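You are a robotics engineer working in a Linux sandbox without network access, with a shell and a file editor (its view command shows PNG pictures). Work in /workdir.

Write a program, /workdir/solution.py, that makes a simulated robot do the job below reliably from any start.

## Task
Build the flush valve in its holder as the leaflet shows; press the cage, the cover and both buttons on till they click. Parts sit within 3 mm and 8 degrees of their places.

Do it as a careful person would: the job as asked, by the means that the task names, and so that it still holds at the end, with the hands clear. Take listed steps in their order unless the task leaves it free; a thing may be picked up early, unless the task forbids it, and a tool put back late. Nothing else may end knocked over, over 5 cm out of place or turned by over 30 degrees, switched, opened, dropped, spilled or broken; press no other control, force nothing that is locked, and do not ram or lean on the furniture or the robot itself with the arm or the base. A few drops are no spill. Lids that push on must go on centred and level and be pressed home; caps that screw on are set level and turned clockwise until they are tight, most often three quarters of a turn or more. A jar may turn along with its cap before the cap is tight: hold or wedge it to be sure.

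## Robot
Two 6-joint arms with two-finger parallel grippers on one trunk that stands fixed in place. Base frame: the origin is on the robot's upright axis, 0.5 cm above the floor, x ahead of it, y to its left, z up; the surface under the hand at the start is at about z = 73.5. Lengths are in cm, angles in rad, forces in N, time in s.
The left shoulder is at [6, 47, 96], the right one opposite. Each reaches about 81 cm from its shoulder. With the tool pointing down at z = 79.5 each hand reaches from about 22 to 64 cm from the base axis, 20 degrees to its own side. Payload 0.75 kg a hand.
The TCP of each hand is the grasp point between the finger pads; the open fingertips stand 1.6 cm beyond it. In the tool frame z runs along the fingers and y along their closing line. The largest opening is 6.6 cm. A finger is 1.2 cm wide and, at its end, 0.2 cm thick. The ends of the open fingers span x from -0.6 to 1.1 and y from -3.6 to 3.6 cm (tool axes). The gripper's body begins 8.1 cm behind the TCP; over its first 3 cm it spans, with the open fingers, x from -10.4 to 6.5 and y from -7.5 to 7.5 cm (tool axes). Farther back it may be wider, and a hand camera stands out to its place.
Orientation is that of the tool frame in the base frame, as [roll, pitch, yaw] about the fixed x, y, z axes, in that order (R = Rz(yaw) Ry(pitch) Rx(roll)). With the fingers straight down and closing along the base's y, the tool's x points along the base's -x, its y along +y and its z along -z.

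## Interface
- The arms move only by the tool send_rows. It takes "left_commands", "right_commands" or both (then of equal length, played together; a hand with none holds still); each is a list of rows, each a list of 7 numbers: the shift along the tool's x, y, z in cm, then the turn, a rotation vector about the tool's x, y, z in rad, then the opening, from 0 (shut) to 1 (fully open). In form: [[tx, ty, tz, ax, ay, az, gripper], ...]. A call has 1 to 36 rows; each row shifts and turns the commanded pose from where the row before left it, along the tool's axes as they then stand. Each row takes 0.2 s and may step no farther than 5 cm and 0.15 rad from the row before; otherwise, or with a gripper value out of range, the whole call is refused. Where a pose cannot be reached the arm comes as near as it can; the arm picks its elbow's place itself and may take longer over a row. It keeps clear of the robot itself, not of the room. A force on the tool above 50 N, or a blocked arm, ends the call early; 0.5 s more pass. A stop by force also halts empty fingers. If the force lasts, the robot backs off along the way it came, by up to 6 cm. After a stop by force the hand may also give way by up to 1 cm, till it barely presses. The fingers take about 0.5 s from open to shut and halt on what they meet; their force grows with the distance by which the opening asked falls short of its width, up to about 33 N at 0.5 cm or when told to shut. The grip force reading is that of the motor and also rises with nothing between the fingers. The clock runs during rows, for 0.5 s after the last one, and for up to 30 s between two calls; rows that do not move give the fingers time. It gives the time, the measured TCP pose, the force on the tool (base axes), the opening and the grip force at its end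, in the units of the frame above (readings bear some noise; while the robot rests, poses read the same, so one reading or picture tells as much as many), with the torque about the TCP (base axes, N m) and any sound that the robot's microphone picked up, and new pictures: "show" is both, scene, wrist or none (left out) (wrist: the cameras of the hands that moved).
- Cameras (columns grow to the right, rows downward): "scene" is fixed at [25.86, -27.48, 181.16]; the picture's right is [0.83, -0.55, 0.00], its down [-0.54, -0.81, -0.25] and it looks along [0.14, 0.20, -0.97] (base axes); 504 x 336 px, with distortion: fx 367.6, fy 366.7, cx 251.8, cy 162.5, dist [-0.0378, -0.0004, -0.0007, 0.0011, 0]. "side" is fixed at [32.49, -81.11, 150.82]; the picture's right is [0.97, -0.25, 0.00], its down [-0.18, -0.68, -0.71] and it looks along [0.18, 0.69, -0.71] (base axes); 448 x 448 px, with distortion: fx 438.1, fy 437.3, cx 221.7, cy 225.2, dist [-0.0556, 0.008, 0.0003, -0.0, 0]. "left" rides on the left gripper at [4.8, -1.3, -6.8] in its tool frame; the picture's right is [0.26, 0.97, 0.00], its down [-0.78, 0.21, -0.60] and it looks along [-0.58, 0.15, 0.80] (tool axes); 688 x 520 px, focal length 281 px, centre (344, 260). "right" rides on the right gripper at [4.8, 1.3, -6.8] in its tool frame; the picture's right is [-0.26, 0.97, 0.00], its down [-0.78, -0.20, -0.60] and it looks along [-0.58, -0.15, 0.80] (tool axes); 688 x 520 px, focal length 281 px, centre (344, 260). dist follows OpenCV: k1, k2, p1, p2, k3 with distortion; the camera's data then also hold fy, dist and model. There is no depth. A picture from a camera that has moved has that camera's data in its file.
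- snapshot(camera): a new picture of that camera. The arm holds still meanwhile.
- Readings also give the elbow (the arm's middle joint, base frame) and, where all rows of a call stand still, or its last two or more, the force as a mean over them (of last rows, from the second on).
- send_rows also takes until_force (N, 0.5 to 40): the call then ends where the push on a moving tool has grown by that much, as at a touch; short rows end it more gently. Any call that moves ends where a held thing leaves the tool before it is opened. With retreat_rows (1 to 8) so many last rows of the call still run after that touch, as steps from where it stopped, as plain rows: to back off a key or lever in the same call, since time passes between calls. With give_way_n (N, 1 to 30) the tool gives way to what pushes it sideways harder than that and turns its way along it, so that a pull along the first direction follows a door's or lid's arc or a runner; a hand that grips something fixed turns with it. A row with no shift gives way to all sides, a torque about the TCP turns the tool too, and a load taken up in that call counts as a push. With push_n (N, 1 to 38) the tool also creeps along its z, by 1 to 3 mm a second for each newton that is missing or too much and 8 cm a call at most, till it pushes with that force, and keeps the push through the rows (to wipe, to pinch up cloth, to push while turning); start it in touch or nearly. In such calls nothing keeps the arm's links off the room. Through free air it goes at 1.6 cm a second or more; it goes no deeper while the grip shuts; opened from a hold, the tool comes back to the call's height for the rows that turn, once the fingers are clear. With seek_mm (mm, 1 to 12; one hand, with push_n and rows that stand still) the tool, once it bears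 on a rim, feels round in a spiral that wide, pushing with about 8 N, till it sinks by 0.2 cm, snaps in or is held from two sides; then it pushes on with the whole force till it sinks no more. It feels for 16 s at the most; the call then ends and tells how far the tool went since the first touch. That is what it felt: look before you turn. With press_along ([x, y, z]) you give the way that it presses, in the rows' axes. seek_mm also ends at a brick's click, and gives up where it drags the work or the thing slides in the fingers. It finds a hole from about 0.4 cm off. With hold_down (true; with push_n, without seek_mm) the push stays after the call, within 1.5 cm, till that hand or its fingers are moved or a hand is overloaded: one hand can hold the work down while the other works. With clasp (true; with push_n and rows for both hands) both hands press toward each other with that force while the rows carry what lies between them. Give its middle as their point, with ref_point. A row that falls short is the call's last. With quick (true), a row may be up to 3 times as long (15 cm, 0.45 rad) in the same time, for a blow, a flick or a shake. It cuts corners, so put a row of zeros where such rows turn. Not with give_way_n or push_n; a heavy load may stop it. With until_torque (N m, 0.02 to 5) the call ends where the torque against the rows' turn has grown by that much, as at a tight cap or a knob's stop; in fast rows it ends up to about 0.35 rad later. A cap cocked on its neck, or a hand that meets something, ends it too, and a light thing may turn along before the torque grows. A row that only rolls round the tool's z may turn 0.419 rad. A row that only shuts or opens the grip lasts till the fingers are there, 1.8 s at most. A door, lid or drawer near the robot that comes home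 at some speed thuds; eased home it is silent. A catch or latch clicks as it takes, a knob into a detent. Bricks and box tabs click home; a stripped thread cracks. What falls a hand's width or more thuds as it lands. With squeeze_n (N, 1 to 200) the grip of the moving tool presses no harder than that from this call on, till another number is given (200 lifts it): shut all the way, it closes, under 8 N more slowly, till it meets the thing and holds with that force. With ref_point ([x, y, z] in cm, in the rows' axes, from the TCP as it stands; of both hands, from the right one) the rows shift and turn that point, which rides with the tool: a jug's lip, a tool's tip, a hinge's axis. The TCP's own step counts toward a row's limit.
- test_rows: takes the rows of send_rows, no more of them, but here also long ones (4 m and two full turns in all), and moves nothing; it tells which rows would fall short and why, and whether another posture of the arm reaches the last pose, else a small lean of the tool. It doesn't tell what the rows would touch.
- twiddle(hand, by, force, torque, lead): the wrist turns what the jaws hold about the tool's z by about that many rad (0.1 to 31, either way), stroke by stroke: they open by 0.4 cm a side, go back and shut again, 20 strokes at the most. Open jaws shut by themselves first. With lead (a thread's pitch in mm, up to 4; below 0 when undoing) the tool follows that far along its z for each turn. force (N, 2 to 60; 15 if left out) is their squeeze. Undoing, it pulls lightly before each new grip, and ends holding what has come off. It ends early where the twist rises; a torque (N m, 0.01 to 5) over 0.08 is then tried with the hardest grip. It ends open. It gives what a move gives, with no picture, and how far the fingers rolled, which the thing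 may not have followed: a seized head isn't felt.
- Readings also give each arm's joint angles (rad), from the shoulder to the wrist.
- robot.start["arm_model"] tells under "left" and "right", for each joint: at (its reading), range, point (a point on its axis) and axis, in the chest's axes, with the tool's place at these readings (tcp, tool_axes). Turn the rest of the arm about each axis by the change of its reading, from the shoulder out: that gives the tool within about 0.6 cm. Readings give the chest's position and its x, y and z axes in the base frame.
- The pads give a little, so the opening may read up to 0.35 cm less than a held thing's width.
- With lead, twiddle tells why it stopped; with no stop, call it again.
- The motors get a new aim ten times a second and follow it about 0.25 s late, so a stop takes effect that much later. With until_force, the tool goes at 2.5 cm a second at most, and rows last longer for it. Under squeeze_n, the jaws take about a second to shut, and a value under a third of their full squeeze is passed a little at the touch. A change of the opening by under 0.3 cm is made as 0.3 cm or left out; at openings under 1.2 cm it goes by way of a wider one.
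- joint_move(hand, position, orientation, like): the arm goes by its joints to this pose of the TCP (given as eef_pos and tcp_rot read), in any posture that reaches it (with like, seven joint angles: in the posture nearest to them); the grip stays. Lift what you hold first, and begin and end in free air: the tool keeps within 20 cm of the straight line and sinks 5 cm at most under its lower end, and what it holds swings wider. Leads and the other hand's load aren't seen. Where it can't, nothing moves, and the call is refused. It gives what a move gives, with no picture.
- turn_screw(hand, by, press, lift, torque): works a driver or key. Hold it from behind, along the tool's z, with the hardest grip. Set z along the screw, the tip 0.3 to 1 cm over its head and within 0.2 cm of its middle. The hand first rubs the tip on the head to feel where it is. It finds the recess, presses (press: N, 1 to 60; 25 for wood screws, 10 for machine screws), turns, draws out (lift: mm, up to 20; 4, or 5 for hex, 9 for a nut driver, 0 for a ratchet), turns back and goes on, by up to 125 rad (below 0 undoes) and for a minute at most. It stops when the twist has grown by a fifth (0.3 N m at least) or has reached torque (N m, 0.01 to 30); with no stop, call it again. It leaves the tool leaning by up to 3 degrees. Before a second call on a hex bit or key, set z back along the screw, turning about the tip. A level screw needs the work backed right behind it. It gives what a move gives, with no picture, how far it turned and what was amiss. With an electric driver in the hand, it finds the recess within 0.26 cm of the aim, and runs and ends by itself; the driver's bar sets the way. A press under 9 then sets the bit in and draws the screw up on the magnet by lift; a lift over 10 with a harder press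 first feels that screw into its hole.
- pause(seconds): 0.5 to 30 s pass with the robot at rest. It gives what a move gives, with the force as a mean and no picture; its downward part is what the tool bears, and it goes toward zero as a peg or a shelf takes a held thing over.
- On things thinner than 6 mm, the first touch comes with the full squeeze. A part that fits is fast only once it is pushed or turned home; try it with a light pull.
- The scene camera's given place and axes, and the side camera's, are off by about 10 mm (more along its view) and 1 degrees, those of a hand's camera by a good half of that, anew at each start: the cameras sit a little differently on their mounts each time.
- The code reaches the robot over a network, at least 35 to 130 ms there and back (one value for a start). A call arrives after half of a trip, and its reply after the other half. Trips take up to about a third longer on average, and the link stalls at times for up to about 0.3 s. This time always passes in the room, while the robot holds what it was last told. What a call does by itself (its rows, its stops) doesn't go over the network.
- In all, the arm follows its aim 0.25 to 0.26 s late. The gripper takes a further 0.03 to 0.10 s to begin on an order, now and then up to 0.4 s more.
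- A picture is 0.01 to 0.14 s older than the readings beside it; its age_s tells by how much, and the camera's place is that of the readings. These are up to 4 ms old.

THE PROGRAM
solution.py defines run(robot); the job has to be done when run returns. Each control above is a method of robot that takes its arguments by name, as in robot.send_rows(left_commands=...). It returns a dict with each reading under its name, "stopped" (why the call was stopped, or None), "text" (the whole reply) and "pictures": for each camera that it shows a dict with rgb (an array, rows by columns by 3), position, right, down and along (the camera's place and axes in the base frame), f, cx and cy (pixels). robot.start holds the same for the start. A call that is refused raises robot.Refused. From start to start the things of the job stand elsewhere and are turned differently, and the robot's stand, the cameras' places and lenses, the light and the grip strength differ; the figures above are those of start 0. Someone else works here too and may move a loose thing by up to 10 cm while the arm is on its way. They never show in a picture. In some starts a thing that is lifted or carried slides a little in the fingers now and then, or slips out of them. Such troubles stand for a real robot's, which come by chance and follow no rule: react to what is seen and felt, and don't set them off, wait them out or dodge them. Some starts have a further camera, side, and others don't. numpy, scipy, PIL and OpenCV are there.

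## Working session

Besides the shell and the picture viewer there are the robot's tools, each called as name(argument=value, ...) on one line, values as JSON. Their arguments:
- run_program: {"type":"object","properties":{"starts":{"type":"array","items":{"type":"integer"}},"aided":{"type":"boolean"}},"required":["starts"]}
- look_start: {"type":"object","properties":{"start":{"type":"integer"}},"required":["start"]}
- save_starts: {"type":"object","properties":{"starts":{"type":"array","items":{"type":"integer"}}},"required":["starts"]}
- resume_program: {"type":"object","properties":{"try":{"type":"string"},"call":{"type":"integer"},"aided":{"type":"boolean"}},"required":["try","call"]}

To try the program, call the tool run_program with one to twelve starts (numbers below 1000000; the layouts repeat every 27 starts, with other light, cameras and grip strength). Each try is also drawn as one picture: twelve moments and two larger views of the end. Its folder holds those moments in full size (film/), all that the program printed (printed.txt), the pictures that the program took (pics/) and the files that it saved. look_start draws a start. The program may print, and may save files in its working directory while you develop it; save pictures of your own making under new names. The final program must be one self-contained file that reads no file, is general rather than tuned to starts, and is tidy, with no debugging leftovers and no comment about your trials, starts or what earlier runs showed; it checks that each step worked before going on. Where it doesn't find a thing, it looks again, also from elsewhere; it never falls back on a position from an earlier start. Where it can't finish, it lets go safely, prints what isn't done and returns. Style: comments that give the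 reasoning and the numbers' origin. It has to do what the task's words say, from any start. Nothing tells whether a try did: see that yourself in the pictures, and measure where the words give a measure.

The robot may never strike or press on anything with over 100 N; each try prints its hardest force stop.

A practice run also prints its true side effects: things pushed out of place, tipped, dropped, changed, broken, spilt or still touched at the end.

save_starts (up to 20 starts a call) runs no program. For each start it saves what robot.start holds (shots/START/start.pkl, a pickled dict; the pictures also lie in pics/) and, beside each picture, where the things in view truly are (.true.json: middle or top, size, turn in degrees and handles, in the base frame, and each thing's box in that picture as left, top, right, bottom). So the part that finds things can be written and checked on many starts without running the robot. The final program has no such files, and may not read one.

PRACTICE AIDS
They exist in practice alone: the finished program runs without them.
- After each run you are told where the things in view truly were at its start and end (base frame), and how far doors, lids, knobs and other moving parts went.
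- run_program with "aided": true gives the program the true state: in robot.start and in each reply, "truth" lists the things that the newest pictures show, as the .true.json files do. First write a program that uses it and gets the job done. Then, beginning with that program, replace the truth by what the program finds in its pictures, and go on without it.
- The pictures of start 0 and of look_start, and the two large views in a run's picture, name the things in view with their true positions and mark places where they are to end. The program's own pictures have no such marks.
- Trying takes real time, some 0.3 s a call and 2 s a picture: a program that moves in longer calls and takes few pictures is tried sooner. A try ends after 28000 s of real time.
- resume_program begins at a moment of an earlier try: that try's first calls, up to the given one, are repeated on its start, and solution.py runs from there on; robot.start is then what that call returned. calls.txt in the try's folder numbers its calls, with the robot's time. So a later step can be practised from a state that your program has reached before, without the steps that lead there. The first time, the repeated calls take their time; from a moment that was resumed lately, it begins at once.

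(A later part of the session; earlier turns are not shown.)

```bash
cd /workdir && cat src/g_sight.py src/h_plan.py
```

```text
from f_world import *  #DEV


# ---------------------------------------------------------------------------
# Reading a picture: following what is known, and recognising what is not.
# ---------------------------------------------------------------------------
def resting_spread(part, T, shift, angle):
    """The doubt about a part on the table: it may be shifted, turned or rolled, but it touches."""
    A = adjoint(inverse(T) @ frame(apply(T, part.shape.middle)))
    rolls = part.folds in (0, 4)
    return A @ spread((shift, shift, 0.02), (0.004, 0.004, angle)) @ A.T + spread(0, UP * angle * rolls)


def muted(hue):
    """Cameras differ most in how strong a strong colour comes out, so those are all made alike."""
    return unit(hue) * 0.7 * np.tanh(length(hue) / 0.7)


class Sight:
    """What one picture adds to the world."""

    def __init__(self, world, picture, side):
        self.world, self.picture, self.side, self.camera = world, picture, side, side + " camera"
        self.readings = [(side, world.joints[side], world.gap[side]) for side in SHOULDER]
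        self.fits, self.seen, self.riddles = {}, set(), []

    def again(self):
        """Takes the world's arms back to the moment of this picture, to read it anew."""
        for reading in self.readings:
            self.world.read_arm(*reading)
        return Sight(self.world, self.picture, self.side)

    def read(self, search=False, fingers=False):
        if fingers:
            # The mount is least sure along the view, where an error isn't a mere shift of the outline.
            along = self.world.value[self.camera][:3, 2]
            self.follow(self.side, [np.r_[along * depth, 0, 0, 0, 0] for depth in (0, -0.8, 0.8)])
        self.review()
        if search:
            self.search()

    def solids(self, without=()):
        back = inverse(self.world.pose(self.camera))
        return [(shape, back @ T, scale) for name, (shape, T, scale) in self.world.solids().items()
                if name not in without]

    def fit(self, name, shape, others, step=np.zeros(7)):
        world = self.world
        T, J = world.seen_from(self.camera, name)
        # Only what lies near the line of sight can hide it or stand behind it.
        line = apply(T, shape.middle)
        others = [(s, P, scale) for s, P, scale in others
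                  if length(np.cross(apply(P, s.middle), unit(line)))
                  < s.radius + 2 + 1.3 * shape.radius * length(apply(P, s.middle)) / length(line)]
        solid = shape, T, 1 if name in SHOULDER else world.scale
        return Fit(self.picture, solid, others, world.pose(self.camera)[2, :3], J @ world.cov @ J.T, step)

    def accept(self, name, fit):
        self.world.learn(self.world.seen_from(self.camera, name)[1], fit)
        self.seen.add(name)
        self.fits[name] = fit

    def follow(self, name, steps=(np.zeros(7),)):
        """Refines a known pose, starting from each of some guesses. Gives the best fit, taken or not."""
        shape = SHAPES.get(name) or hand_shapes(self.world.gap[name])[0]
        others = self.solids({name} | self.world.missing)
        fit = max((self.fit(name, shape, others, step) for step in steps), key=lambda f: f.merit)
        # An outline laid on the wrong edges seldom finds 0.4 of its own; the right ones give 0.6 to 0.9.
        if fit.merit > (0.6 if name in self.world.missing else 0.4):
            self.accept(name, fit)
        return fit

    def review(self):
        """Follows all known things, those that look largest first. Loose ones that fail to show go missing."""
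        world = self.world
        eye = world.pose(self.camera)[:3, 3]
        for name in sorted(world.things, key=lambda n: length(world.pose(n)[:3, 3] - eye) / SHAPES[n].radius):
            self.fits[name] = fit = self.follow(name)
            if name in self.seen:
                world.missing.discard(name)
            elif world.loose(name) and fit.amount > 40 and fit.support < 0.25 and length(fit.solid[1][:3, 3]) < 45:
                world.missing.add(name)

    def choose(self, name, values, doubt):
        """Tries a part at each of some poses in its parent and takes the best, if it shows clearly."""
        world, others, merits = self.world, self.solids({name} | self.world.missing), []
        for T in values:
            world.put("guess", T, doubt, world.parent[name])
            merits.append(self.fit("guess", SHAPES[name], others).merit)
        note("choose", name, np.array(merits) * 10)  #DEV
        if max(merits) > 0.5:
            world.put(name, values[np.argmax(merits)], doubt, world.parent[name])
            self.follow(name)
        return max(merits) > 0.5

    def confirm(self, part):
        """A close look before a loose part is taken. From afar, buttons and their faces are easily mixed up."""
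        world = self.world
        if part.boxy and part.name not in world.missing:
            T = world.pose(part.name)
            level = T[:3, np.abs(T[2, :3]).argmin()]
            rivals = []
            for rest, yaw in itertools.product(part.rests, np.arctan2(level[1], level[0]) + np.arange(4) * 90 * DEG):
                rival = part.resting(rot_z(yaw) @ rest, apply(T, part.shape.middle * world.scale), world.scale)
                if length(offset(T, part.turned_like(rival, T))[3:]) > 0.5:
                    world.put("guess", rival, resting_spread(part, rival, 0.3, 8 * DEG))
                    rivals.append((self.fit("guess", part.shape, self.solids({part.name} | world.missing)).merit, rival))
            merit, rival = max(rivals, key=lambda pair: pair[0])
            note("confirm", self.fits[part.name].merit, merit, tilt_of(T) / DEG, tilt_of(rival) / DEG)  #DEV
            if merit > self.fits[part.name].merit + 0.02:
                self.enter(part.name, rival, world.missing)
        if self.fits[part.name].merit < 0.45 and self.fits[part.name].amount > 40:
            world.missing.add(part.name)

    def ground(self):
        """The rays of every second pixel, where they meet the table's plane, and which do so in reach."""
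        C = self.world.pose(self.camera)
        columns, rows = np.meshgrid(*(np.arange(0, n, 2) for n in self.picture.size))
        rays = self.picture.rays(np.c_[columns.ravel(), rows.ravel()]).reshape(*rows.shape, 3)
        way = rays @ C[:3, :3].T
        spots = C[:3, 3] + way * C[2, 3] / np.maximum(-way[..., 2:], 1e-3)
        near = np.min([length(spots[..., :2] - T[:2, 3]) for T in SHOULDER.values()], 0) < 85
        return rays, spots, near & (length(spots - C[:3, 3]) < 70) & (spots[..., 0] > 10)

    def colours(self):
        """For every second pixel: log colour, the table's colour there, and whether the robot hides it."""
        rays, spots, near = self.ground
        robot = first_hit(self.solids(PARTS), rays.reshape(-1, 3))[1].reshape(near.shape) >= 0
        robot = cv2.dilate(robot.astype(np.uint8), np.ones((5, 5))) > 0
        image = np.log(cv2.GaussianBlur(self.picture.rgb.astype(np.float32), (0, 0), 1)[::2, ::2] + 8) @ OPPONENT.T
        # Most of what is in reach is bare table; its shade drifts slowly over the picture.
        usable = near & ~robot
        middle = usable & (np.abs(spots[..., 0] - 45) < 22)
        table = np.zeros_like(image) + np.median(image[middle if middle.any() else ~robot], 0)
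        for tolerance in (0.07, 0.05, 0.04):
            step = image - table
            bare = (usable & (length(step[..., 1:]) < tolerance) & (np.abs(step[..., 0]) < 0.35)).astype(np.float32)
            table += (cv2.GaussianBlur(step * bare[..., None], (0, 0), 10)
                      / (cv2.GaussianBlur(bare, (0, 0), 10)[..., None] + 0.01))
        return image, table, robot

    def covered(self):
        """Which pixels aren't bare table. A shadow darkens the table but keeps its hue."""
        image, table, _ = self.colours
        step = image - table
        contrast = np.max([length(step[..., 1:]) / 0.075, step[..., 0] / 0.3, step[..., 0] / -0.8], 0)
        # The blurred fringe of a strong colour doesn't count.
        return contrast > np.maximum(1, 0.35 * cv2.dilate(contrast, np.ones((3, 3))))

    def backdrop(self):
        """Which pixels show something far wider than any part: the leaflet, the floor, a wall."""
        rays, spots, _ = self.ground
        labels = cv2.connectedComponents((~self.covered & ~self.colours[2]).astype(np.uint8))[1]
        wide = (labels == 0) | (np.bincount(labels.ravel())[labels] < 1500)
        depth = length(spots - self.world.pose(self.camera)[:3, 3]) / length(rays)
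        # A disc of this radius (in pixels of the half-size picture) is too wide for the holder.
        radius = 7.0 * self.picture.f / 2 / np.minimum(depth, 60)
        cores = cv2.distanceTransform(wide.astype(np.uint8), cv2.DIST_L2, 5) > radius
        return wide & (cv2.distanceTransform((~cores).astype(np.uint8), cv2.DIST_L2, 5) < radius + 2)

    def blobs(self, known):
        """The patches that are neither table, robot nor one of the known things; the largest first."""
        rays, spots, near = self.ground
        others = self.solids([name for name in self.world.solids() if name not in known])
        hidden = (first_hit(others, rays.reshape(-1, 3))[1] >= 0).reshape(near.shape)
        hidden = self.colours[2] | (cv2.dilate(hidden.astype(np.uint8), np.ones((3, 3))) > 0)
        mask = cv2.morphologyEx((self.covered & ~hidden & ~self.backdrop).astype(np.uint8), cv2.MORPH_CLOSE, np.ones((3, 3)))
        labels = cv2.connectedComponents(mask)[1]
        rim = mask > cv2.erode(mask, np.ones((3, 3)), borderValue=0)
        cut = rim & (cv2.dilate(hidden.astype(np.uint8), np.ones((3, 3)), borderValue=1) > 0)
        merged = rim & (cv2.dilate(self.backdrop.astype(np.uint8), np.ones((3, 3))) > 0)
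        eye, found = self.world.pose(self.camera)[:3, 3], []
        for label in np.flatnonzero(np.bincount(labels.ravel())[1:] > 15) + 1:
            blob = labels == label
            # Its size square to the line of sight: from a button's end face up to the holder, in cm2.
            area = np.sum((length(spots[blob] - eye) * 2 / self.picture.f) ** 2 / length(rays[blob]) ** 3)
            if (near[blob].mean() > 0.5 and 1.5 < area < 400 and cut[blob].sum() < 0.15 * rim[blob].sum()
                    and merged[blob].sum() < 0.33 * rim[blob].sum()):
                found.append((area, blob))
        return [blob for _, blob in sorted(found, key=lambda pair: -pair[0])], hidden

    def outline_match(self, part, R, blob, hidden):
        """Lays a part, turned by R, under a blob. Gives the overlap of the outlines, and the pose."""
        C, scale = self.world.pose(self.camera), self.world.scale
        cells = np.argwhere(blob)[:, ::-1]
        # A coarse grid over the blob and as much again round it.
        half = np.ptp(cells, axis=0).max() * 0.8 + 3
        steps = np.linspace(-half, half, 32)
        grid = np.stack(np.meshgrid(steps, steps), -1).reshape(-1, 2) + (cells.min(0) + cells.max(0)) / 2
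        index = tuple(np.clip(np.round(grid).astype(int), 0, np.array(blob.shape[::-1]) - 1).T[::-1])
        shown = self.picture.holds(2 * grid, 0) & ~hidden[index]
        before_backdrop = shown & self.backdrop[index]
        shown &= ~before_backdrop
        inside, rays = blob[index] & shown, self.picture.rays(2 * grid)
        height = apply(part.resting(R, UP, scale), part.shape.middle * scale)[2]

        def spot_under(cell):
            way = C[:3, :3] @ self.picture.rays(2 * cell[None])[0]
            return C[:3, 3] + way * (height - C[2, 3]) / min(way[2], -1e-3)

        spot = target = spot_under(cells.mean(0))
        for _ in range(5 if before_backdrop.any() else 2):
            T = part.resting(R, spot, scale)
            hit = first_hit([(part.shape, inverse(C) @ T, scale)], rays)[1] == 0
            if not 0.4 < np.sum(hit & shown) / max(inside.sum(), 1) < 3:
                return 0.0, T
            spot = spot + target - spot_under(grid[hit & shown].mean(0))
        # What is hidden counts half against the match.
        return np.sum(hit & inside) / (np.sum((hit & shown) | inside) + 0.5 * np.sum(hit & ~shown & ~before_backdrop)), T

    def recognise(self, blob, hidden, names):
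        """The likeliest part and pose for a blob, as (score, name, pose)."""
        image, table, _ = self.colours
        brightness = np.percentile((image - table)[blob][:, 0], 70) + np.log(BACKDROP).mean()
        hue = muted(np.median(image[blob][:, 1:], 0))
        rough = []
        for name in names:
            part = PARTS[name]
            colour = OPPONENT @ part.shape.colour
            odd = np.hypot(length(hue - muted(colour[1:])), (brightness - colour[0]) * (0.1 if part.shape.shiny else 0.3))
            for k, rest in enumerate(part.rests if odd < 0.42 else ()):
                upright = abs(rest[2, 2]) > 0.999
                period = 2 * np.pi / ((part.folds or 18) if upright else 1 + part.reversible)
                tries = []
                for yaw in np.arange(0, period - 1e-6, 20 * DEG):
                    if len(tries) < 5 or any(overlap for overlap, _ in tries):
                        tries.append(self.outline_match(part, rot_z(yaw) @ rest, blob, hidden))
                # Things stand upright more often than not.
                rough += [(overlap - odd - 0.1 * (k > 0), name, T) for overlap, T in tries if overlap > 0.45]
        rough.sort(key=lambda entry: -entry[0])
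        found, others = [(0, None, None)], self.solids(names)
        for score, name, T in rough[:16]:
            if score > max(rough[0][0] - 0.2, 0.3):
                self.world.put("guess", T, resting_spread(PARTS[name], T, 0.3, 12 * DEG))
                found.append((0.5 * score + self.fit("guess", SHAPES[name], others).merit, name, T))
        return max(found, key=lambda entry: entry[0])

    def search(self):
        """Looks for the missing parts among what the known ones don't explain."""
        world = self.world
        tried = []
        while world.missing:
            unseen = [name for name in PARTS if name in world.missing or world.loose(name) and name not in self.seen]
            blobs, hidden = self.blobs([name for name in world.things if name not in unseen])
            for blob in blobs:
                if any(np.sum(blob & old) > 0.8 * np.sum(blob | old) for old in tried):
                    continue
                tried.append(blob)
                score, name, T = self.recognise(blob, hidden, unseen)
                # Right guesses score 1 to 1.3. A part believed to lie elsewhere needs a better score than it had.
                if score > 0.95 and (name in world.missing or score > world.trust[name] + 0.05):
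                    self.enter(name, T, unseen)
                    world.trust[name] = score
                    world.missing.discard(name)
                    break
< truncated 4 characters >            spots = self.ground[1][blob]
                self.riddles.append(spots[length(spots - world.pose(self.camera)[:3, 3]).argmin()])
            else:
                return

    def enter(self, name, T, unseen):
        """Enters a new find. Its place came from this picture, so it says nothing about the camera's."""
        world = self.world
        world.put(name, T, resting_spread(PARTS[name], T, 0.3, 12 * DEG))
        fit = self.fit(name, SHAPES[name], self.solids({name, *unseen}))
        world.put(name, T, resting_spread(PARTS[name], T, 1.2, 12 * DEG))
        world.loosen(name, resting_spread(PARTS[name], T, 10, 0))
        J = world.seen_from(self.camera, name)[1]
        fit.pull = np.linalg.solve(np.eye(7) + fit.information @ (J @ world.cov @ J.T + fit.slack),
                                   fit.information @ fit.step + fit.pull)
        self.accept(name, fit)
from g_sight import *  #DEV


# ---------------------------------------------------------------------------
# Planning: which hand takes a part how, where it changes its grip, from where
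# the other hand watches, and the way through the air.
# ---------------------------------------------------------------------------
OTHER = {"left": "right", "right": "left"}
# Costs are in the units of strain(); setting a part down and taking it again is worth this many.
REGRIP = 2.0
# The line of sight, in a hand's camera, through the half of its picture that the fingers leave free.
BESIDE_FINGERS = unit(np.array([0, -0.42, 1]))
Move = collections.namedtuple("Move", "side grip end final")


def crowding(distance, least, ample):
    """0 with ample room, 1 at the least that will do, infinite below."""
    return np.where(distance < least, np.inf, (np.maximum(ample - distance, 0) / (ample - least)) ** 2)


def backed_off(T, share=1.0):
    """A tool pose on the way to or from a grip: up, and back along the fingers."""
    return raised(T @ frame(-4 * share * UP), 3 * share)


def lowest(poses, points):
    """The heights of a frame's points over the table, for a stack of its poses."""
    return poses[..., 2, :3] @ points.T + poses[..., 2, 3:]


class Planner:
    def __init__(self, world):
        self.world = world
        self.table = []

    def obstacles(self, without=()):
        """Surface points of the things that aren't in a hand."""
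        world = self.world
        return np.concatenate([np.empty((0, 3))] + [
            apply(world.pose(name), SHAPES[name].skin * world.scale) for name in world.things
            if name not in without and world.parent[name] not in SHOULDER])

    def arm_points(self, side):
        return np.concatenate([apply(T, shape.skin) for name, (shape, T, _) in self.world.solids().items()
                               if name.startswith(side) or self.world.parent.get(name) == side]
                              + [apply(self.world.pose(side), hand_shapes(WIDEST)[2].corners)])

    def arm_gaps(self, side, goal):
        """How far hand and forearm stay from the other arm, at each step of the direct way to some joint angles."""
        world, other = self.world, self.arm_points(OTHER[side])
        links = [world.pose(side + " shoulder") @ F for F in joint_frames(np.linspace(world.joints[side], goal, 15))]
        return np.minimum(hand_shapes(WIDEST)[2].distance(links[5], other), LINK.distance(links[2], other))

    def body_room(self, side, tools, hand):
        """The hand must clear the robot's body both truly and by the readings, which the robot goes by."""
        return np.minimum(body_room(inverse(self.world.pose("robot")) @ tools, hand),
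                          body_room(SHOULDER[side] @ tool_at(self.world.joints_for(side, tools)), hand))

    def grips(self, part):
        """The tool in the part's frame, for each azimuth and tilt."""
        return frame(part.grip_point * self.world.scale, leaning(AZIMUTHS, TILTS)) @ frame(part.aside * self.world.scale - PAD)

    def opening(self, half_width):
        return min(2 * half_width * self.world.scale + 1.8, WIDEST)

    @functools.lru_cache(maxsize=None)
    def grip_costs(self, part):
        """Infinite where anything but the pads would touch the part."""
        costs, grips = np.full(AZIMUTHS.shape, np.inf), self.grips(part)
        square = np.abs(wrap(AZIMUTHS, 90 * DEG)) < DEG
        for half_width in np.unique(part.half_widths):
            these = (part.half_widths == half_width) & (square | (not part.boxy))
            hand = hand_shapes(2 * half_width * self.world.scale + 0.6)[2]
            costs[these] = np.where(hand.distance(grips[these], part.shape.skin * self.world.scale) > 0.22, 0, np.inf)
        return costs

    def reach_costs(self, side, part, pose, obstacles=None, heights=(0.0,)):
        """The cost of each grip on a part at a pose, and at heights above it."""
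        tools = pose @ self.grips(part)
        costs = self.grip_costs(part) + np.max(
            [strain(self.world.joints_for(side, T)) for T in (tools, raised(tools, heights[-1]), backed_off(tools))], 0)
        # With the camera on top the hand hides the work from the other one.
        costs += 0.5 * (tools[..., 2, 0] > 0.2)
        for half_width in np.unique(part.half_widths):
            hand = hand_shapes(self.opening(half_width))[2]
            these = (part.half_widths == half_width) & np.isfinite(costs)
            # Only the fingertips may come close to the table.
            room = lowest(tools[these], hand.corners) + np.where(hand.corners[:, 2] > 1, 0.7, 0)
            costs[these] += crowding(room.min(-1), 0.8, 1.0) * 0.1 + crowding(room[:, 16:].min(-1), 0.8, 3)
            these &= np.isfinite(costs)
            costs[these] += 2 * crowding(np.min([self.body_room(side, backed_off(tools[these], share), hand)
                                                 for share in (0, 0.6, 1.2)], 0), 0.4, 2)
            these &= np.isfinite(costs)
            if obstacles is not None and these.any():
                near = obstacles[length(obstacles - pose[:3, 3]) < 26]
                shut = hand_shapes(2 * half_width * self.world.scale)[2]
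                room = ([shut.distance(raised(tools[these], h), near) for h in heights]
                        + [hand.distance(backed_off(raised(tools[these], heights[0]), s), near) for s in (0, 0.4, 1)])
                costs[these] += 2 * crowding(np.min(room, 0), 0.3, 2.5)
        return costs

    def free_spots(self, part):
        """Roomy places on the table to set a part down: near either arm, and between them."""
        spots = np.stack(np.meshgrid(np.arange(26, 56, 2.0), np.arange(-40, 41, 2.0)), -1).reshape(-1, 2)
        known = ConvexHull(self.table).equations
        spots = spots[np.max(spots @ known[:, :2].T + known[:, 2], 1) < 0]
        others = self.obstacles((part.name,))[::3, :2]
        room = np.array([length(others - spot).min() for spot in spots])
        room -= length((part.shape.skin - part.shape.middle)[:, :2]).max()
        picks = {int(np.argmax(np.minimum(room, 7) - 0.25 * length(spots - wish) - 99 * (room < 2)))
                 for wish in ((30, 0), (36, 12), (36, -12), (38, 26), (38, -26))}
        return spots[[k for k in picks if room[k] >= 2]]

    def next_move(self, part, goal, penalties):
        """The first leg of the cheapest way to the goal: side, grip, and where that leg ends.

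        It ends at the goal itself, or where the part is set down to be taken differently.
        """
        world, sides = self.world, list(SHOULDER)
        obstacles = self.obstacles((part.name,))

        def costs(pose, *more):
            return np.array([self.reach_costs(side, part, pose, *more) for side in sides])

        if part.reversible:
            # Of a lying part's two like ends, the one nearer to the robot is to go up.
            T = world.pose(part.name)
            nearest = min((S[:3, 3] for S in SHOULDER.values()), key=lambda p: length(p - T[:3, 3]))
            if T[:3, 2] @ (nearest - T[:3, 3]) < 0:
                world.relabel(part.name, about(part.shape.middle * world.scale, rot_x(np.pi)))
        start = costs(world.pose(part.name), obstacles) + penalties
        # Fitting needs more care than fetching. Turns that leave the part looking the same will do.
        exact = 1.5 * costs(goal, obstacles, np.linspace(0.8, part.entries[0] + 2.5, 3))
        turns = np.arange(0, len(AZIMUTHS), len(AZIMUTHS) // (part.folds or len(AZIMUTHS)))
        turned = np.array([np.roll(exact, -k, 1) for k in turns])
        stops = []
        if np.min(start + turned.min(0)) > start.min() + exact.min() + REGRIP or not np.isfinite(start.min()):
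            upright = tilt_of(world.pose(part.name)) < 0.3
            stops = [part.resting(rot_z(yaw) @ rest, spot, world.scale) for spot in self.free_spots(part)
                     for rest in part.rests[:1 if upright else None] for yaw in np.arange(12) * 30 * DEG]
        tables, checked = [costs(T) for T in stops], set()
        while True:
            # Cost to go for each grip, over up to three stops; obstacles are only checked on the best route.
            layers = [turned.min(0)]
            for _ in range(3 if stops else 0):
                layers.append(np.min([c + np.min(c + layers[-1]) + REGRIP for c in tables], 0))
            depth, *grip = np.unravel_index(np.argmin(start + layers), np.shape(layers))
            first = grip = tuple(grip)
            if not np.isfinite(start[first] + layers[depth][first]):
                return None
            route = []
            for layer in layers[:depth][::-1]:
                route.append(int(np.argmin([c[grip] + np.min(c + layer) for c in tables])))
                grip = np.unravel_index(np.argmin(tables[route[-1]] + layer), layer.shape)
            if checked.issuperset(route):
                break
            for k in set(route) - checked:
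                tables[k] = costs(stops[k], obstacles)
            checked.update(route)
        note("plan", part.name, sides[first[0]], "tilt", round(TILTS[first[1:]] / DEG), "stops", depth, "costs", start[first], layers[depth][first])  #DEV
        end = stops[route[0]] if route else goal @ frame(R=rot_z(AZIMUTHS[turns[turned[(slice(None), *first)].argmin()], 0]))
        return Move(sides[first[0]], first[1:], end, not route)

    def refuge(self, side, part):
        """Where on the table a hand can put the part that it holds; upright if that can be done."""
        world, hand = self.world, hand_shapes(self.world.gap[side] + 1.8)[2]
        poses = np.array([part.resting(rot_z(yaw) @ rest @ rot_z(spin), spot, world.scale)
                          for spot in self.free_spots(part) for rest in part.rests
                          for yaw in np.arange(12) * 30 * DEG for spin in part.spins])
        tools = poses @ inverse(world.value[part.name])
        room = np.min([hand.distance(tools, self.obstacles()), lowest(tools, hand.corners).min(-1) + 0.4,
                       self.body_room(side, backed_off(tools, 0.5), hand) - 2], 0)
        costs = strain(world.joints_for(side, tools)) + crowding(room, 0.4, 2.5) + 3 * tilt_of(poses)
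        return poses[costs.argmin()]

    def vantage(self, side, point, ray, distances, slopes, busy=(), watched=None):
        """A tool pose from which the hand's camera sees a point along one of its rays.

        slopes are the tool's tilts to try, in degrees; busy are poses that the other hand will take.
        """
        world = self.world
        slopes = np.multiply(slopes, DEG)
        bearing = np.arctan2(*(point - world.pose(side + " shoulder")[:3, 3])[1::-1])
        azimuth, tilt, distance = (a.ravel() for a in np.meshgrid(bearing + np.arange(-75, 76, 15) * DEG, slopes, distances))
        mount = world.value[side + " camera"]
        tools = frame(point, leaning(azimuth, tilt)) @ frame(-mount[:3, 3] - np.outer(distance, mount[:3, :3] @ ray))
        hand = hand_shapes(WIDEST)[2]
        costs = strain(world.joints_for(side, tools)) + 0.1 * distance + 0.5 * np.abs(tilt - slopes[0])
        costs += crowding(np.min([hand.distance(tools, self.obstacles()), lowest(tools, hand.corners).min(-1),
                                  self.body_room(side, tools, hand)], 0), 2.5, 5)
        solids = [solid for name, solid in world.solids().items() if name in PARTS and world.loose(name)]
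        if len(busy):
            costs += crowding(hand.distance(tools, np.concatenate([apply(T, hand.skin) for T in busy])), 4, 7)
            # Two views tell most when they cross squarely.
            costs += 1.5 * (unit(tools[:, :2, 1]) @ unit(busy[0][:2, 1])) ** 2
            solids += [(shape, busy[0], 1) for shape in hand_shapes(world.gap[OTHER[side]])[:2]]
        for k in np.flatnonzero(np.isfinite(costs)) if watched is not None else ():
            back = inverse(tools[k] @ mount)
            costs[k] += 4 * np.mean(first_hit([(s, back @ T, scale) for s, T, scale in solids], apply(back, watched))[0] < 0.9)
        return tools[costs.argmin()] if np.isfinite(costs.min()) else None

    def way(self, side, goal):
        """Joint angles from here to a goal: all joints turn evenly, and the shoulder lifts the hand over things."""
        world, start = self.world, self.world.joints[side]
        count = 3 + int(np.max(np.abs(goal - start) * (60, 60, 45, 15, 20, 10)) / 2.5)
        lifts = np.arange(16) * 0.04
        q = np.linspace(start, goal, count)[:, None] - np.outer(lifts, np.eye(6)[1])
        tools = world.tool_at(side, q.reshape(-1, 6))
        things, arm = self.obstacles(), self.arm_points(OTHER[side])
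        bodies = [(hand_shapes(max(world.gap[side], 0))[2], tools)]
        for name in world.things:
            if world.parent[name] == side:
                skin = SHAPES[name].skin * world.scale
                bodies.append((Shape(BLACK, blocks=[block(*zip(skin.min(0), skin.max(0)))]), tools @ world.value[name]))
        room = np.min([[shape.distance(T, things), shape.distance(T, arm) - 1, lowest(T, shape.corners).min(-1),
                        body_room(inverse(world.pose("robot")) @ T, shape)]
                       for shape, T in bodies], (0, 1)).reshape(count, -1)
        toll = 1 + lifts + 3 * np.maximum(3.5 - room, 0) ** 3
        # Cheapest path through the grid of progress and lift; climbing passes every lift on the way.
        level = np.arange(len(lifts))
        total, choices = np.where(level == 0, 0, np.inf), []
        for column in toll:
            summed = np.cumsum(column) - column / 2
            options = total + np.abs(summed[:, None] - summed) + (column[:, None] + column) / 2
            choices.append(options.argmin(1))
            total = options.min(1)
        cells, leave = [], 0
        for k in range(count - 1, -1, -1):
            enter = choices[k][leave]
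            cells += [(k, j) for j in np.linspace(leave, enter, abs(enter - leave) + 1).astype(int)]
            leave = enter
        index = tuple(np.transpose(cells[::-1]))
        return q[index], room[index][1:-1].min()
```

```bash
cd /workdir && cat src/i_arm.py src/j_scout.py src/k_fit.py
```

```text
from h_plan import *  #DEV


# ---------------------------------------------------------------------------
# Driving an arm. Its joints are soft and stick, so it is steered by joint.
# ---------------------------------------------------------------------------
# From moving the empty arm to and fro: a joint sags for each cm of its lever, and only
# turns once its aim leads by its friction, which also grows with the lever.
SAG_PER_CM, FRICTION_PER_CM = 0.023 * DEG, 0.013 * DEG
FRICTION = np.array([0.28, 0.05, 0.1, 0.15, 0.08, 0.28]) * DEG
# N cm per rad, from pressing on a fixed surface.
STIFFNESS = np.array([7600, 26500, 22700, 5000, 10500, 5000])


class Setback(Exception):
    """A step didn't work out; the part in question is tried again from a fresh look."""


class Blocked(Setback):
    """A move can't be made; nothing has moved."""


class Arm:
    def __init__(self, robot, planner, arms, side):
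        self.robot, self.planner, self.arms, self.side = robot, planner, arms, side
        self.world = world = planner.world
        self.clicked, self.opening = False, 1.0
        self.read(robot.start)
        self.forget_aim()
        self.mount = inverse(self.reading(robot.start, side)) @ Picture(robot.start["pictures"][side]).given
        # The description gives about 5 mm, more along the view, and half a degree.
        world.put(side + " camera", self.mount, spread((0.35, 0.35, 0.7), 0.4 * DEG), side)

    @property
    def q(self):
        return self.world.joints[self.side]

    @property
    def pose(self):
        return self.world.pose(self.side)

    @property
    def gap(self):
        return self.world.gap[self.side]

    @property
    def other(self):
        return self.arms[OTHER[self.side]]

    @property
    def held(self):
        return next((name for name in PARTS if self.world.parent[name] == self.side), None)

    @staticmethod
    def reading(reply, side):
        return frame(reply[side + "_eef_pos"], Rotation.from_euler("xyz", reply[side + "_tcp_rot"]).as_matrix())

    def read(self, reply):
        self.reply = reply
        self.clicked |= any(sound in str(reply.get("heard")) for sound in ("snap", "click"))
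        for side, shoulder in SHOULDER.items():
            self.world.read_arm(side, joints_for(inverse(shoulder) @ self.reading(reply, side)),
                                reply[side + "_finger_gap"])

    def forget_aim(self):
        """Guesses the motors' aim from the joints; what is wrong with the guess is then learnt as drift."""
        self.aim = self.q + SAG_PER_CM * levers(self.q)
        # lean: which way each joint bears against its friction (-1 to 1); drift: the lead left unexplained.
        self.lean, self.drift = np.zeros(6), np.zeros(6)

    def play(self, aims, **options):
        """Sends one row for each set of joint aims."""
        for first in range(0, len(aims), 36):
            poses = tool_at(np.vstack([self.aim, aims[first:first + 36]]))
            rows = [[*offset(A, B).tolist(), self.opening] for A, B in zip(poses, poses[1:])]
            self.read(self.robot.send_rows(**{self.side + "_commands": rows}, **options))
            self.aim = aims[first:first + 36][-1]
            if self.reply["stopped"] or "out of reach" in self.reply["text"]:
                self.forget_aim()
                if self.reply["stopped"]:
                    self.aim = self.q
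                raise Setback(f"the {self.side} arm fell short ({self.reply['stopped'] or 'out of reach'})")

    def drive(self, path, pace, **options):
        """Goes through joint aims at up to pace cm a row, easing in and out."""
        path = np.vstack([self.aim, path])
        knots = np.linspace(0, len(path) - 1, 4 * len(path))
        path = np.transpose([np.interp(knots, np.arange(len(path)), joint) for joint in path.T])
        poses = tool_at(path)
        steps = inverse(poses[:-1]) @ poses[1:]
        # Effort is counted in rows; 0.12 rad keeps a row inside the limit of 0.15.
        effort = np.r_[0, np.cumsum(1e-6 + np.max([length(steps[:, :3, 3]) / pace, length(rotvec_of(steps[:, :3, :3])) / 0.12,
                                                   np.abs(np.diff(path, axis=0)).max(1) / 0.22], 0))]
        count = int(np.ceil(effort[-1] + min(effort[-1], 2)))
        speed = np.minimum(3, np.minimum(np.arange(count) + 1, count - np.arange(count)))
        marks = np.cumsum(speed) / speed.sum() * effort[-1]
        self.play(np.transpose([np.interp(marks, effort, joint) for joint in path.T]), **options)

    def follow(self, path, pace, push=None, **options):
        """Brings the joints through these angles by aiming ahead of them.

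        With push the tool is expected to touch something, and bears down with that many newtons.
        """
        path = np.vstack([self.q, path])
        sag, friction = SAG_PER_CM * levers(path), FRICTION + FRICTION_PER_CM * np.abs(levers(path))
        aims = path + sag + self.drift
        for k in range(1, len(path)):
            self.lean = np.clip(self.lean + 6 * (path[k] - path[k - 1]) / friction[k], -1, 1)
            aims[k] += self.lean * friction[k]
        if push:
            aims -= push * (adjoint(frame(-PAD)) @ jacobian(self.q))[:3].T @ self.pose[2, :3] / STIFFNESS
        self.drive(aims[1:], pace, **options)
        if push is None:
            lead = self.aim - self.q - sag[-1]
            felt = np.clip((lead - self.drift + 4 * (self.q - path[0])) / friction[-1], -1, 1)
            self.lean = np.where(np.ptp(path, axis=0) < DEG, felt, self.lean)
            # Each move also has a scatter of its own, so only half of what is seen is put down to drift.
            # More than a degree is no drift but a touch, which must not grow into a push.
            self.drift = np.clip((self.drift + lead - self.lean * friction[-1]) / 2, -DEG, DEG)

    def joints_for(self, T):
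        q = self.world.joints_for(self.side, T)
        if np.any(np.minimum(q - LOWEST, HIGHEST - q) < -np.array([5, 1, 12, 5, 8, 5]) * DEG):
            raise Blocked(f"the {self.side} arm can't reach there")
        return q

    def slide(self, T, pace=1.0, **options):
        """Moves the tool in a straight line."""
        here = self.pose
        way = offset(here, T)
        shares = np.linspace(0, 1, 2 + int(length(way[:3]) / 0.3))[1:]
        self.follow(self.joints_for(np.array([here @ nudge(s * way) for s in shares])), pace, **options)

    def settle(self, T, point=PAD, within=0.1, tries=4):
        """Nudges the arm until a point of the tool frame is where the pose T puts it; height counts less."""
        for k in range(tries):
            miss = apply(T, point) - apply(self.pose, point)
            if length(miss * (1, 1, 0.3)) < within:
                break
            # Going back up a little would only turn the shoulder's great friction round.
            self.slide(raised(T, -np.clip(miss[2], 0, 2 * within)), 3.0)
        note("   settle", k, miss * 10, offset(self.pose, T)[3:] / DEG, "drift", self.drift / DEG)  #DEV

    def move_to(self, T, margin=10):
        """Goes through the air. The other arm, if idle, makes way when it is within margin of the goal."""
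        q = self.joints_for(T)
        gaps = self.planner.arm_gaps(self.side, q)
        if margin and not self.other.held and (gaps.min() < 2.5 or gaps[-1] < margin):
            self.other.park()
        path, room = self.planner.way(self.side, q)
        if room < 1.5: note("travel room", room)  #DEV
        if room < 0.2:
            raise Blocked(f"the {self.side} arm's way is blocked")
        self.follow(path, 3.0 if self.held else 4.5)

    def park(self):
        """Draws the hand back high before its own shoulder."""
        self.move_to(frame(SHOULDER[self.side][:3, 3] * (1, 0.9, 0) + (24, 0, 28), leaning(0, 5 * DEG)), margin=0)

    def set_gap(self, gap, **options):
        self.opening = float(np.clip(gap / WIDEST, 0, 1))
        self.play(np.array([self.aim]), **options)

    def look(self, search=False, fingers=False):
        """Takes a picture and learns what it can from it."""
        picture = Picture(self.robot.snapshot(camera=self.side)["pictures"][self.side])
        # The arm creeps on for a moment after a move; the picture's own place is the newest reading.
        tool = inverse(SHOULDER[self.side]) @ picture.given @ inverse(self.mount)
        self.world.read_arm(self.side, joints_for(tool), self.gap)
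        sight = Sight(self.world, picture, self.side)
        sight.read(search, fingers)
        return sight

    def check_hold(self, shift, angle):
        """Sees how the held part sits. It may have slid between the pads and pivoted round their closing line."""
        world, name = self.world, self.held
        if self.gap < 0.3:
            raise Setback("it has left the fingers")
        before = world.value[name]
        A = adjoint(inverse(before) @ frame(PAD))
        world.loosen(name, A @ spread((shift, shift / 3, shift), (angle / 2, angle, angle / 2)) @ A.T)
        sight = self.look()
        # Where it is hidden from this camera, the other one has to tell.
        if sight.fits[name].merit < 0.45 and sight.fits[name].amount > 30:
            world.put(name, before, A @ spread((0.3, 0.05, 0.3), (2 * DEG, 12 * DEG, 2 * DEG)) @ A.T, self.side)
            fit = sight.follow(name, [np.r_[A @ (x, 0, z, 0, pivot * DEG, 0), 0] for pivot in (0, -12, 12, -24, 24)
                                      for x, z in ((0, 0), (0, 0.6), (0.5, 0.2), (-0.5, 0.2))])
            note("refit in hand", fit.support, fit.surprise)  #DEV
            if fit.merit <= 0.4:
                raise Setback("it doesn't show clearly in the hand")
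        change = offset(before, world.value[name]) / np.repeat([.1, DEG], 3)  #DEV
        if np.abs(change).max() > 1.2: note("in hand change", change, self.gap)  #DEV

    def let_go(self, parent):
        """Opens the fingers and backs the hand away; the part rides on parent from now on."""
        self.world.hand_over(self.held, parent)
        self.set_gap(self.gap + 1.8)
        self.slide(backed_off(self.pose), 1.2)
from i_arm import *  #DEV


# ---------------------------------------------------------------------------
# Finding the parts with the hands' cameras.
# ---------------------------------------------------------------------------
# Tool places 30 cm over the table (x, and y to the arm's own side) with the azimuth toward
# the middle and the tilt, in degrees. The first four cover what an arm can reach, and
# differ enough in posture to tell its joints' errors apart.
LOOKOUTS = ((33, 17, 48, 25), (36, 38, -8, 14), (48, 16, 15, 15), (25, 24, 5, 0),
            (50, 40, 75, 20), (27, 46, 5, -8), (26, 8, 75, 0), (53, 44, -5, 15))


class Scout:
    def __init__(self, world, planner, arms):
        self.world, self.planner, self.arms = world, planner, arms

    def lookouts(self, rows):
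        for x, y, azimuth, tilt in rows:
            for side, arm in self.arms.items():
                outward = np.sign(SHOULDER[side][1, 3])
                yield arm, frame((x, outward * y, 30), leaning(-outward * azimuth * DEG, tilt * DEG))

    def survey(self, start):
        """Finds the parts and, from how they shift between the views, the errors of arms and cameras."""
        world = self.world
        sights = [Sight(world, Picture(start["pictures"][side]), side) for side in SHOULDER]
        for sight in sights:
            sight.read(search=True, fingers=True)
        for arm, T in self.lookouts(LOOKOUTS[:4]):
            # The fingers show how the camera is mounted, best at more than one opening.
            arm.opening = 0.4 if len(sights) < 4 else 1.0
            with contextlib.suppress(Setback):
                arm.move_to(T)
            sights.append(arm.look(search=True, fingers=True))
        # The first pictures were read with arms that were some degrees off, so all are read again.
        for search in (True, False):
            world.start_over()
            for sight in sights:
                sight.again().read(search, fingers=True)
        self.planner.table = [world.pose(name)[:2, 3] for name in world.things + list(SHOULDER)]

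    def closer(self, point, distance):
        """Views of a spot on the table from each arm that can give one, the nearer arm first."""
        for side in sorted(SHOULDER, key=lambda s: length(SHOULDER[s][:3, 3] - point)):
            T = self.planner.vantage(side, point * (1, 1, 0), BESIDE_FINGERS, (distance, distance + 6), (10, 0, 20, 30))
            if T is not None:
                yield self.arms[side], T

    def viewpoints(self, names, riddles):
        """Round where the parts last were, then over the whole table, then close at what was left unexplained."""
        for name in names & set(self.world.things):
            yield from self.closer(self.world.pose(name)[:3, 3], 28)
        yield from self.lookouts(LOOKOUTS[::-1])
        spots = np.reshape(riddles, (-1, 3))
        for _ in range(4):
            if len(spots):
                near = length(spots[:, None] - spots) < 5
                near = near[near.sum(1).argmax()]
                yield from self.closer(spots[near].mean(0), 22)
                spots = spots[~near]

    def find(self, names):
        """Looks from one place after another until none of these parts is missing; tells whether so."""
        riddles = []
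        for arm, T in self.viewpoints(names & self.world.missing, riddles):
            if not names & self.world.missing:
                break
            with contextlib.suppress(Setback):
                arm.opening = 1.0
                arm.move_to(T)
                riddles += arm.look(search=True).riddles
        return not names & self.world.missing
from j_scout import *  #DEV


# ---------------------------------------------------------------------------
# Putting one held part in its place, with the other hand's camera watching.
# ---------------------------------------------------------------------------
# Push fits take up to about 28 N; the robot stops itself at 50 N.
HARDEST_PUSH = 36


def place_of(world, part):
    """Where a part belongs, going by where its host has come to sit."""
    T = world.pose(part.host) @ frame(part.place * world.scale)
    if part.host == "cage":
        # The cage has no direction of its own.
        T = T @ frame(R=rot_z(yaw_of(inverse(T) @ world.pose("seat"))))
    return T


def misfit(world, part):
    """Shift and turn from a part's place to where it is."""
    T = world.pose(part.name)
    return offset(part.turned_like(place_of(world, part), T), T)


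def jostle(world):
    """The seat only lies on its gasket, so a touch may shift and rock it with all that it carries."""
    if world.parent["seat"] == "holder":
        A = adjoint(frame(2.2 * UP))
        world.loosen("seat", A @ spread((0.05, 0.05, 0.01), 0.5 * DEG) @ A.T)


class Fitting:
    def __init__(self, arm, part):
        self.arm, self.watcher, self.part, self.world = arm, arm.other, part, arm.world
        self.entries = np.array(part.entries) * self.world.scale
        self.hold = self.world.value[part.name]
        self.take_aim()

    def take_aim(self, guide=None):
        """Fixes the goal on the holder, so that it doesn't follow a host that the hand pushes aside."""
        world = self.world
        goal = place_of(world, self.part)
        self.nose = self.part.nose * world.scale * bool(guide)
        if guide:
            top = apply(inverse(goal) @ world.pose(guide), SHAPES[guide].height * world.scale * UP)
            goal = goal @ frame((top - self.nose) * (1, 1, 0))
        self.goal = inverse(world.pose("holder")) @ goal

    @property
    def error(self):
        """Shift of the part's nose and turn of the part, from the goal."""
        T = self.world.pose(self.part.name)
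        goal = self.part.turned_like(self.world.pose("holder") @ self.goal, T)
        return offset(goal @ frame(self.nose), T @ frame(self.nose))

    @property
    def height(self):
        return self.error[2]

    def tool_for(self, height):
        world, part = self.world, self.part
        goal = part.turned_like(world.pose("holder") @ self.goal, world.pose(part.name))
        return goal @ frame(height * UP) @ inverse(world.value[part.name])

    def look(self, shift=0.12, angle=2.5 * DEG):
        """Both cameras see how the part sits in the hand, given about how far it may have slid and pivoted."""
        arm = self.arm
        e0 = self.error  #DEV
        arm.check_hold(shift, angle)
        self.watcher.look()
        note("error", *(e / np.repeat([.1, DEG], 3) for e in (e0, self.error)))  #DEV
        if length(offset(self.hold, self.world.value[self.part.name])[3:]) > 8 * DEG:
            if hand_shapes(arm.gap)[2].distance(self.tool_for(0.8)[None], arm.planner.obstacles())[0] < 0:
                raise Setback("it has turned too far in the fingers")

    def ease_and_look(self):
        self.arm.slide(self.arm.pose, push=0)
        jostle(self.world)
        self.look()

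    def square(self, within):
        return length(self.error[:2]) < within and length(self.error[3:]) < 5 * DEG

    def bring(self, end, threaded):
        """Brings the watcher to its post and, unless it is on its way in already, the part over its place."""
        world, part, arm, watcher = self.world, self.part, self.arm, self.watcher
        entry = self.entries[0]
        busy = [raised(end, h) @ inverse(world.value[part.name]) for h in (entry, 0, entry + 2.5, entry + 6.5)]
        post = arm.planner.vantage(
            watcher.side, end[:3, 3] + UP * 0.6 * entry + 0.4 * part.grip_point, UP, (16, 19, 22, 26), (30, 40, 20, 10),
            busy + [backed_off(busy[1])], apply(raised(end, entry), part.shape.skin[::3]))
        watcher.opening = 1.0
        early = post is not None and arm.planner.arm_gaps(watcher.side, watcher.joints_for(post)).min() > 6
        if early:
            watcher.move_to(post)
        if not threaded:
            arm.move_to(busy[2], margin=3 if early else 10)
        if post is not None and not early:
            if arm.planner.arm_gaps(watcher.side, watcher.joints_for(post)).min() < 3:
                watcher.park()
            with contextlib.suppress(Blocked):
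                watcher.move_to(post)
        self.look()

    def sink(self, level, most, push=0):
        """Lowers the part to a height or a click, pushing with up to most newtons. Gives the last push."""
        arm = self.arm
        for _ in range(40):
            before = self.height
            if before < level or arm.clicked and self.part.clicks:
                break
            step = np.clip(before - max(level - 0.15, -0.1), 0.15, 0.8)
            arm.slide(self.tool_for(before - step), 0.4, push=push)
            note("sink", round(push), self.error / np.repeat([.1, DEG], 3), arm.reply[arm.side + "_force"], arm.gap)  #DEV
            lag = step - (before - self.height)
            stuck = lag > 0.7 * step
            if stuck and push >= most:
                break
            # An arm that lags bears down with about 6 N a cm, but also sideways; so its lag
            # is turned into a straight push for the next step.
            push = np.clip(push + 6 * (lag - 0.05) + 2.5 * stuck, 0, most)
        return push

    def enter(self, entry, guide):
        """Gets the part past one lead-in. The arm scatters by a millimetre, so it may take some tries."""
        arm = self.arm
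        inside = max(entry - 0.45, 0.25)
        self.take_aim(guide)
        self.sink(entry + 1, 8)
        for attempt in range(6):
            if self.height < inside:
                return
            if self.height < entry + 0.2:
                arm.slide(raised(arm.pose, entry + 1.2 - self.height))
                jostle(self.world)
            if self.height > entry + 1:
                arm.slide(self.tool_for(entry + 0.8))
            self.look(0.05, 1.5 * DEG)
            self.take_aim(guide)
            arm.settle(self.tool_for(entry + 0.35), apply(self.world.value[self.part.name], self.nose), 0.1)
            self.sink(inside - 0.07, 4)
            self.ease_and_look()
            # If it is stuck although centred, the fit is a tight one and wants a firm push.
            if self.height > inside and self.square(0.1 + 0.02 * attempt):
                self.sink(inside - 0.12, 14 + 4 * attempt, push=6)
                self.ease_and_look()
        if self.height > inside:
            raise Setback("it doesn't go in")

    def press_home(self):
        """Presses in rounds, each harder, and looks between them: the part may have slid in the fingers."""
        part, arm = self.part, self.arm
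        for most in (20, 28, HARDEST_PUSH, HARDEST_PUSH):
            self.take_aim()
            # Under a hard push the pads and the gasket give by up to 3 mm.
            push = self.sink(-0.35 if part.clicks else 0.12, most)
            if not part.clicks and self.height < 0.12:
                arm.slide(self.tool_for(self.height - 0.15), push=push + 3)
            self.ease_and_look()
            if arm.clicked if part.clicks else self.height < 0.17:
                return
            if not self.square(0.15):
                # Drawn back a little, a jammed part comes free and can be squared up.
                arm.slide(self.tool_for(self.height + 0.4), push=0)

    def run(self, end, threaded):
        self.bring(end, threaded)
        for entry, guide in zip(self.entries, (self.part.guide, None)):
            self.enter(entry, guide)
        self.press_home()
```

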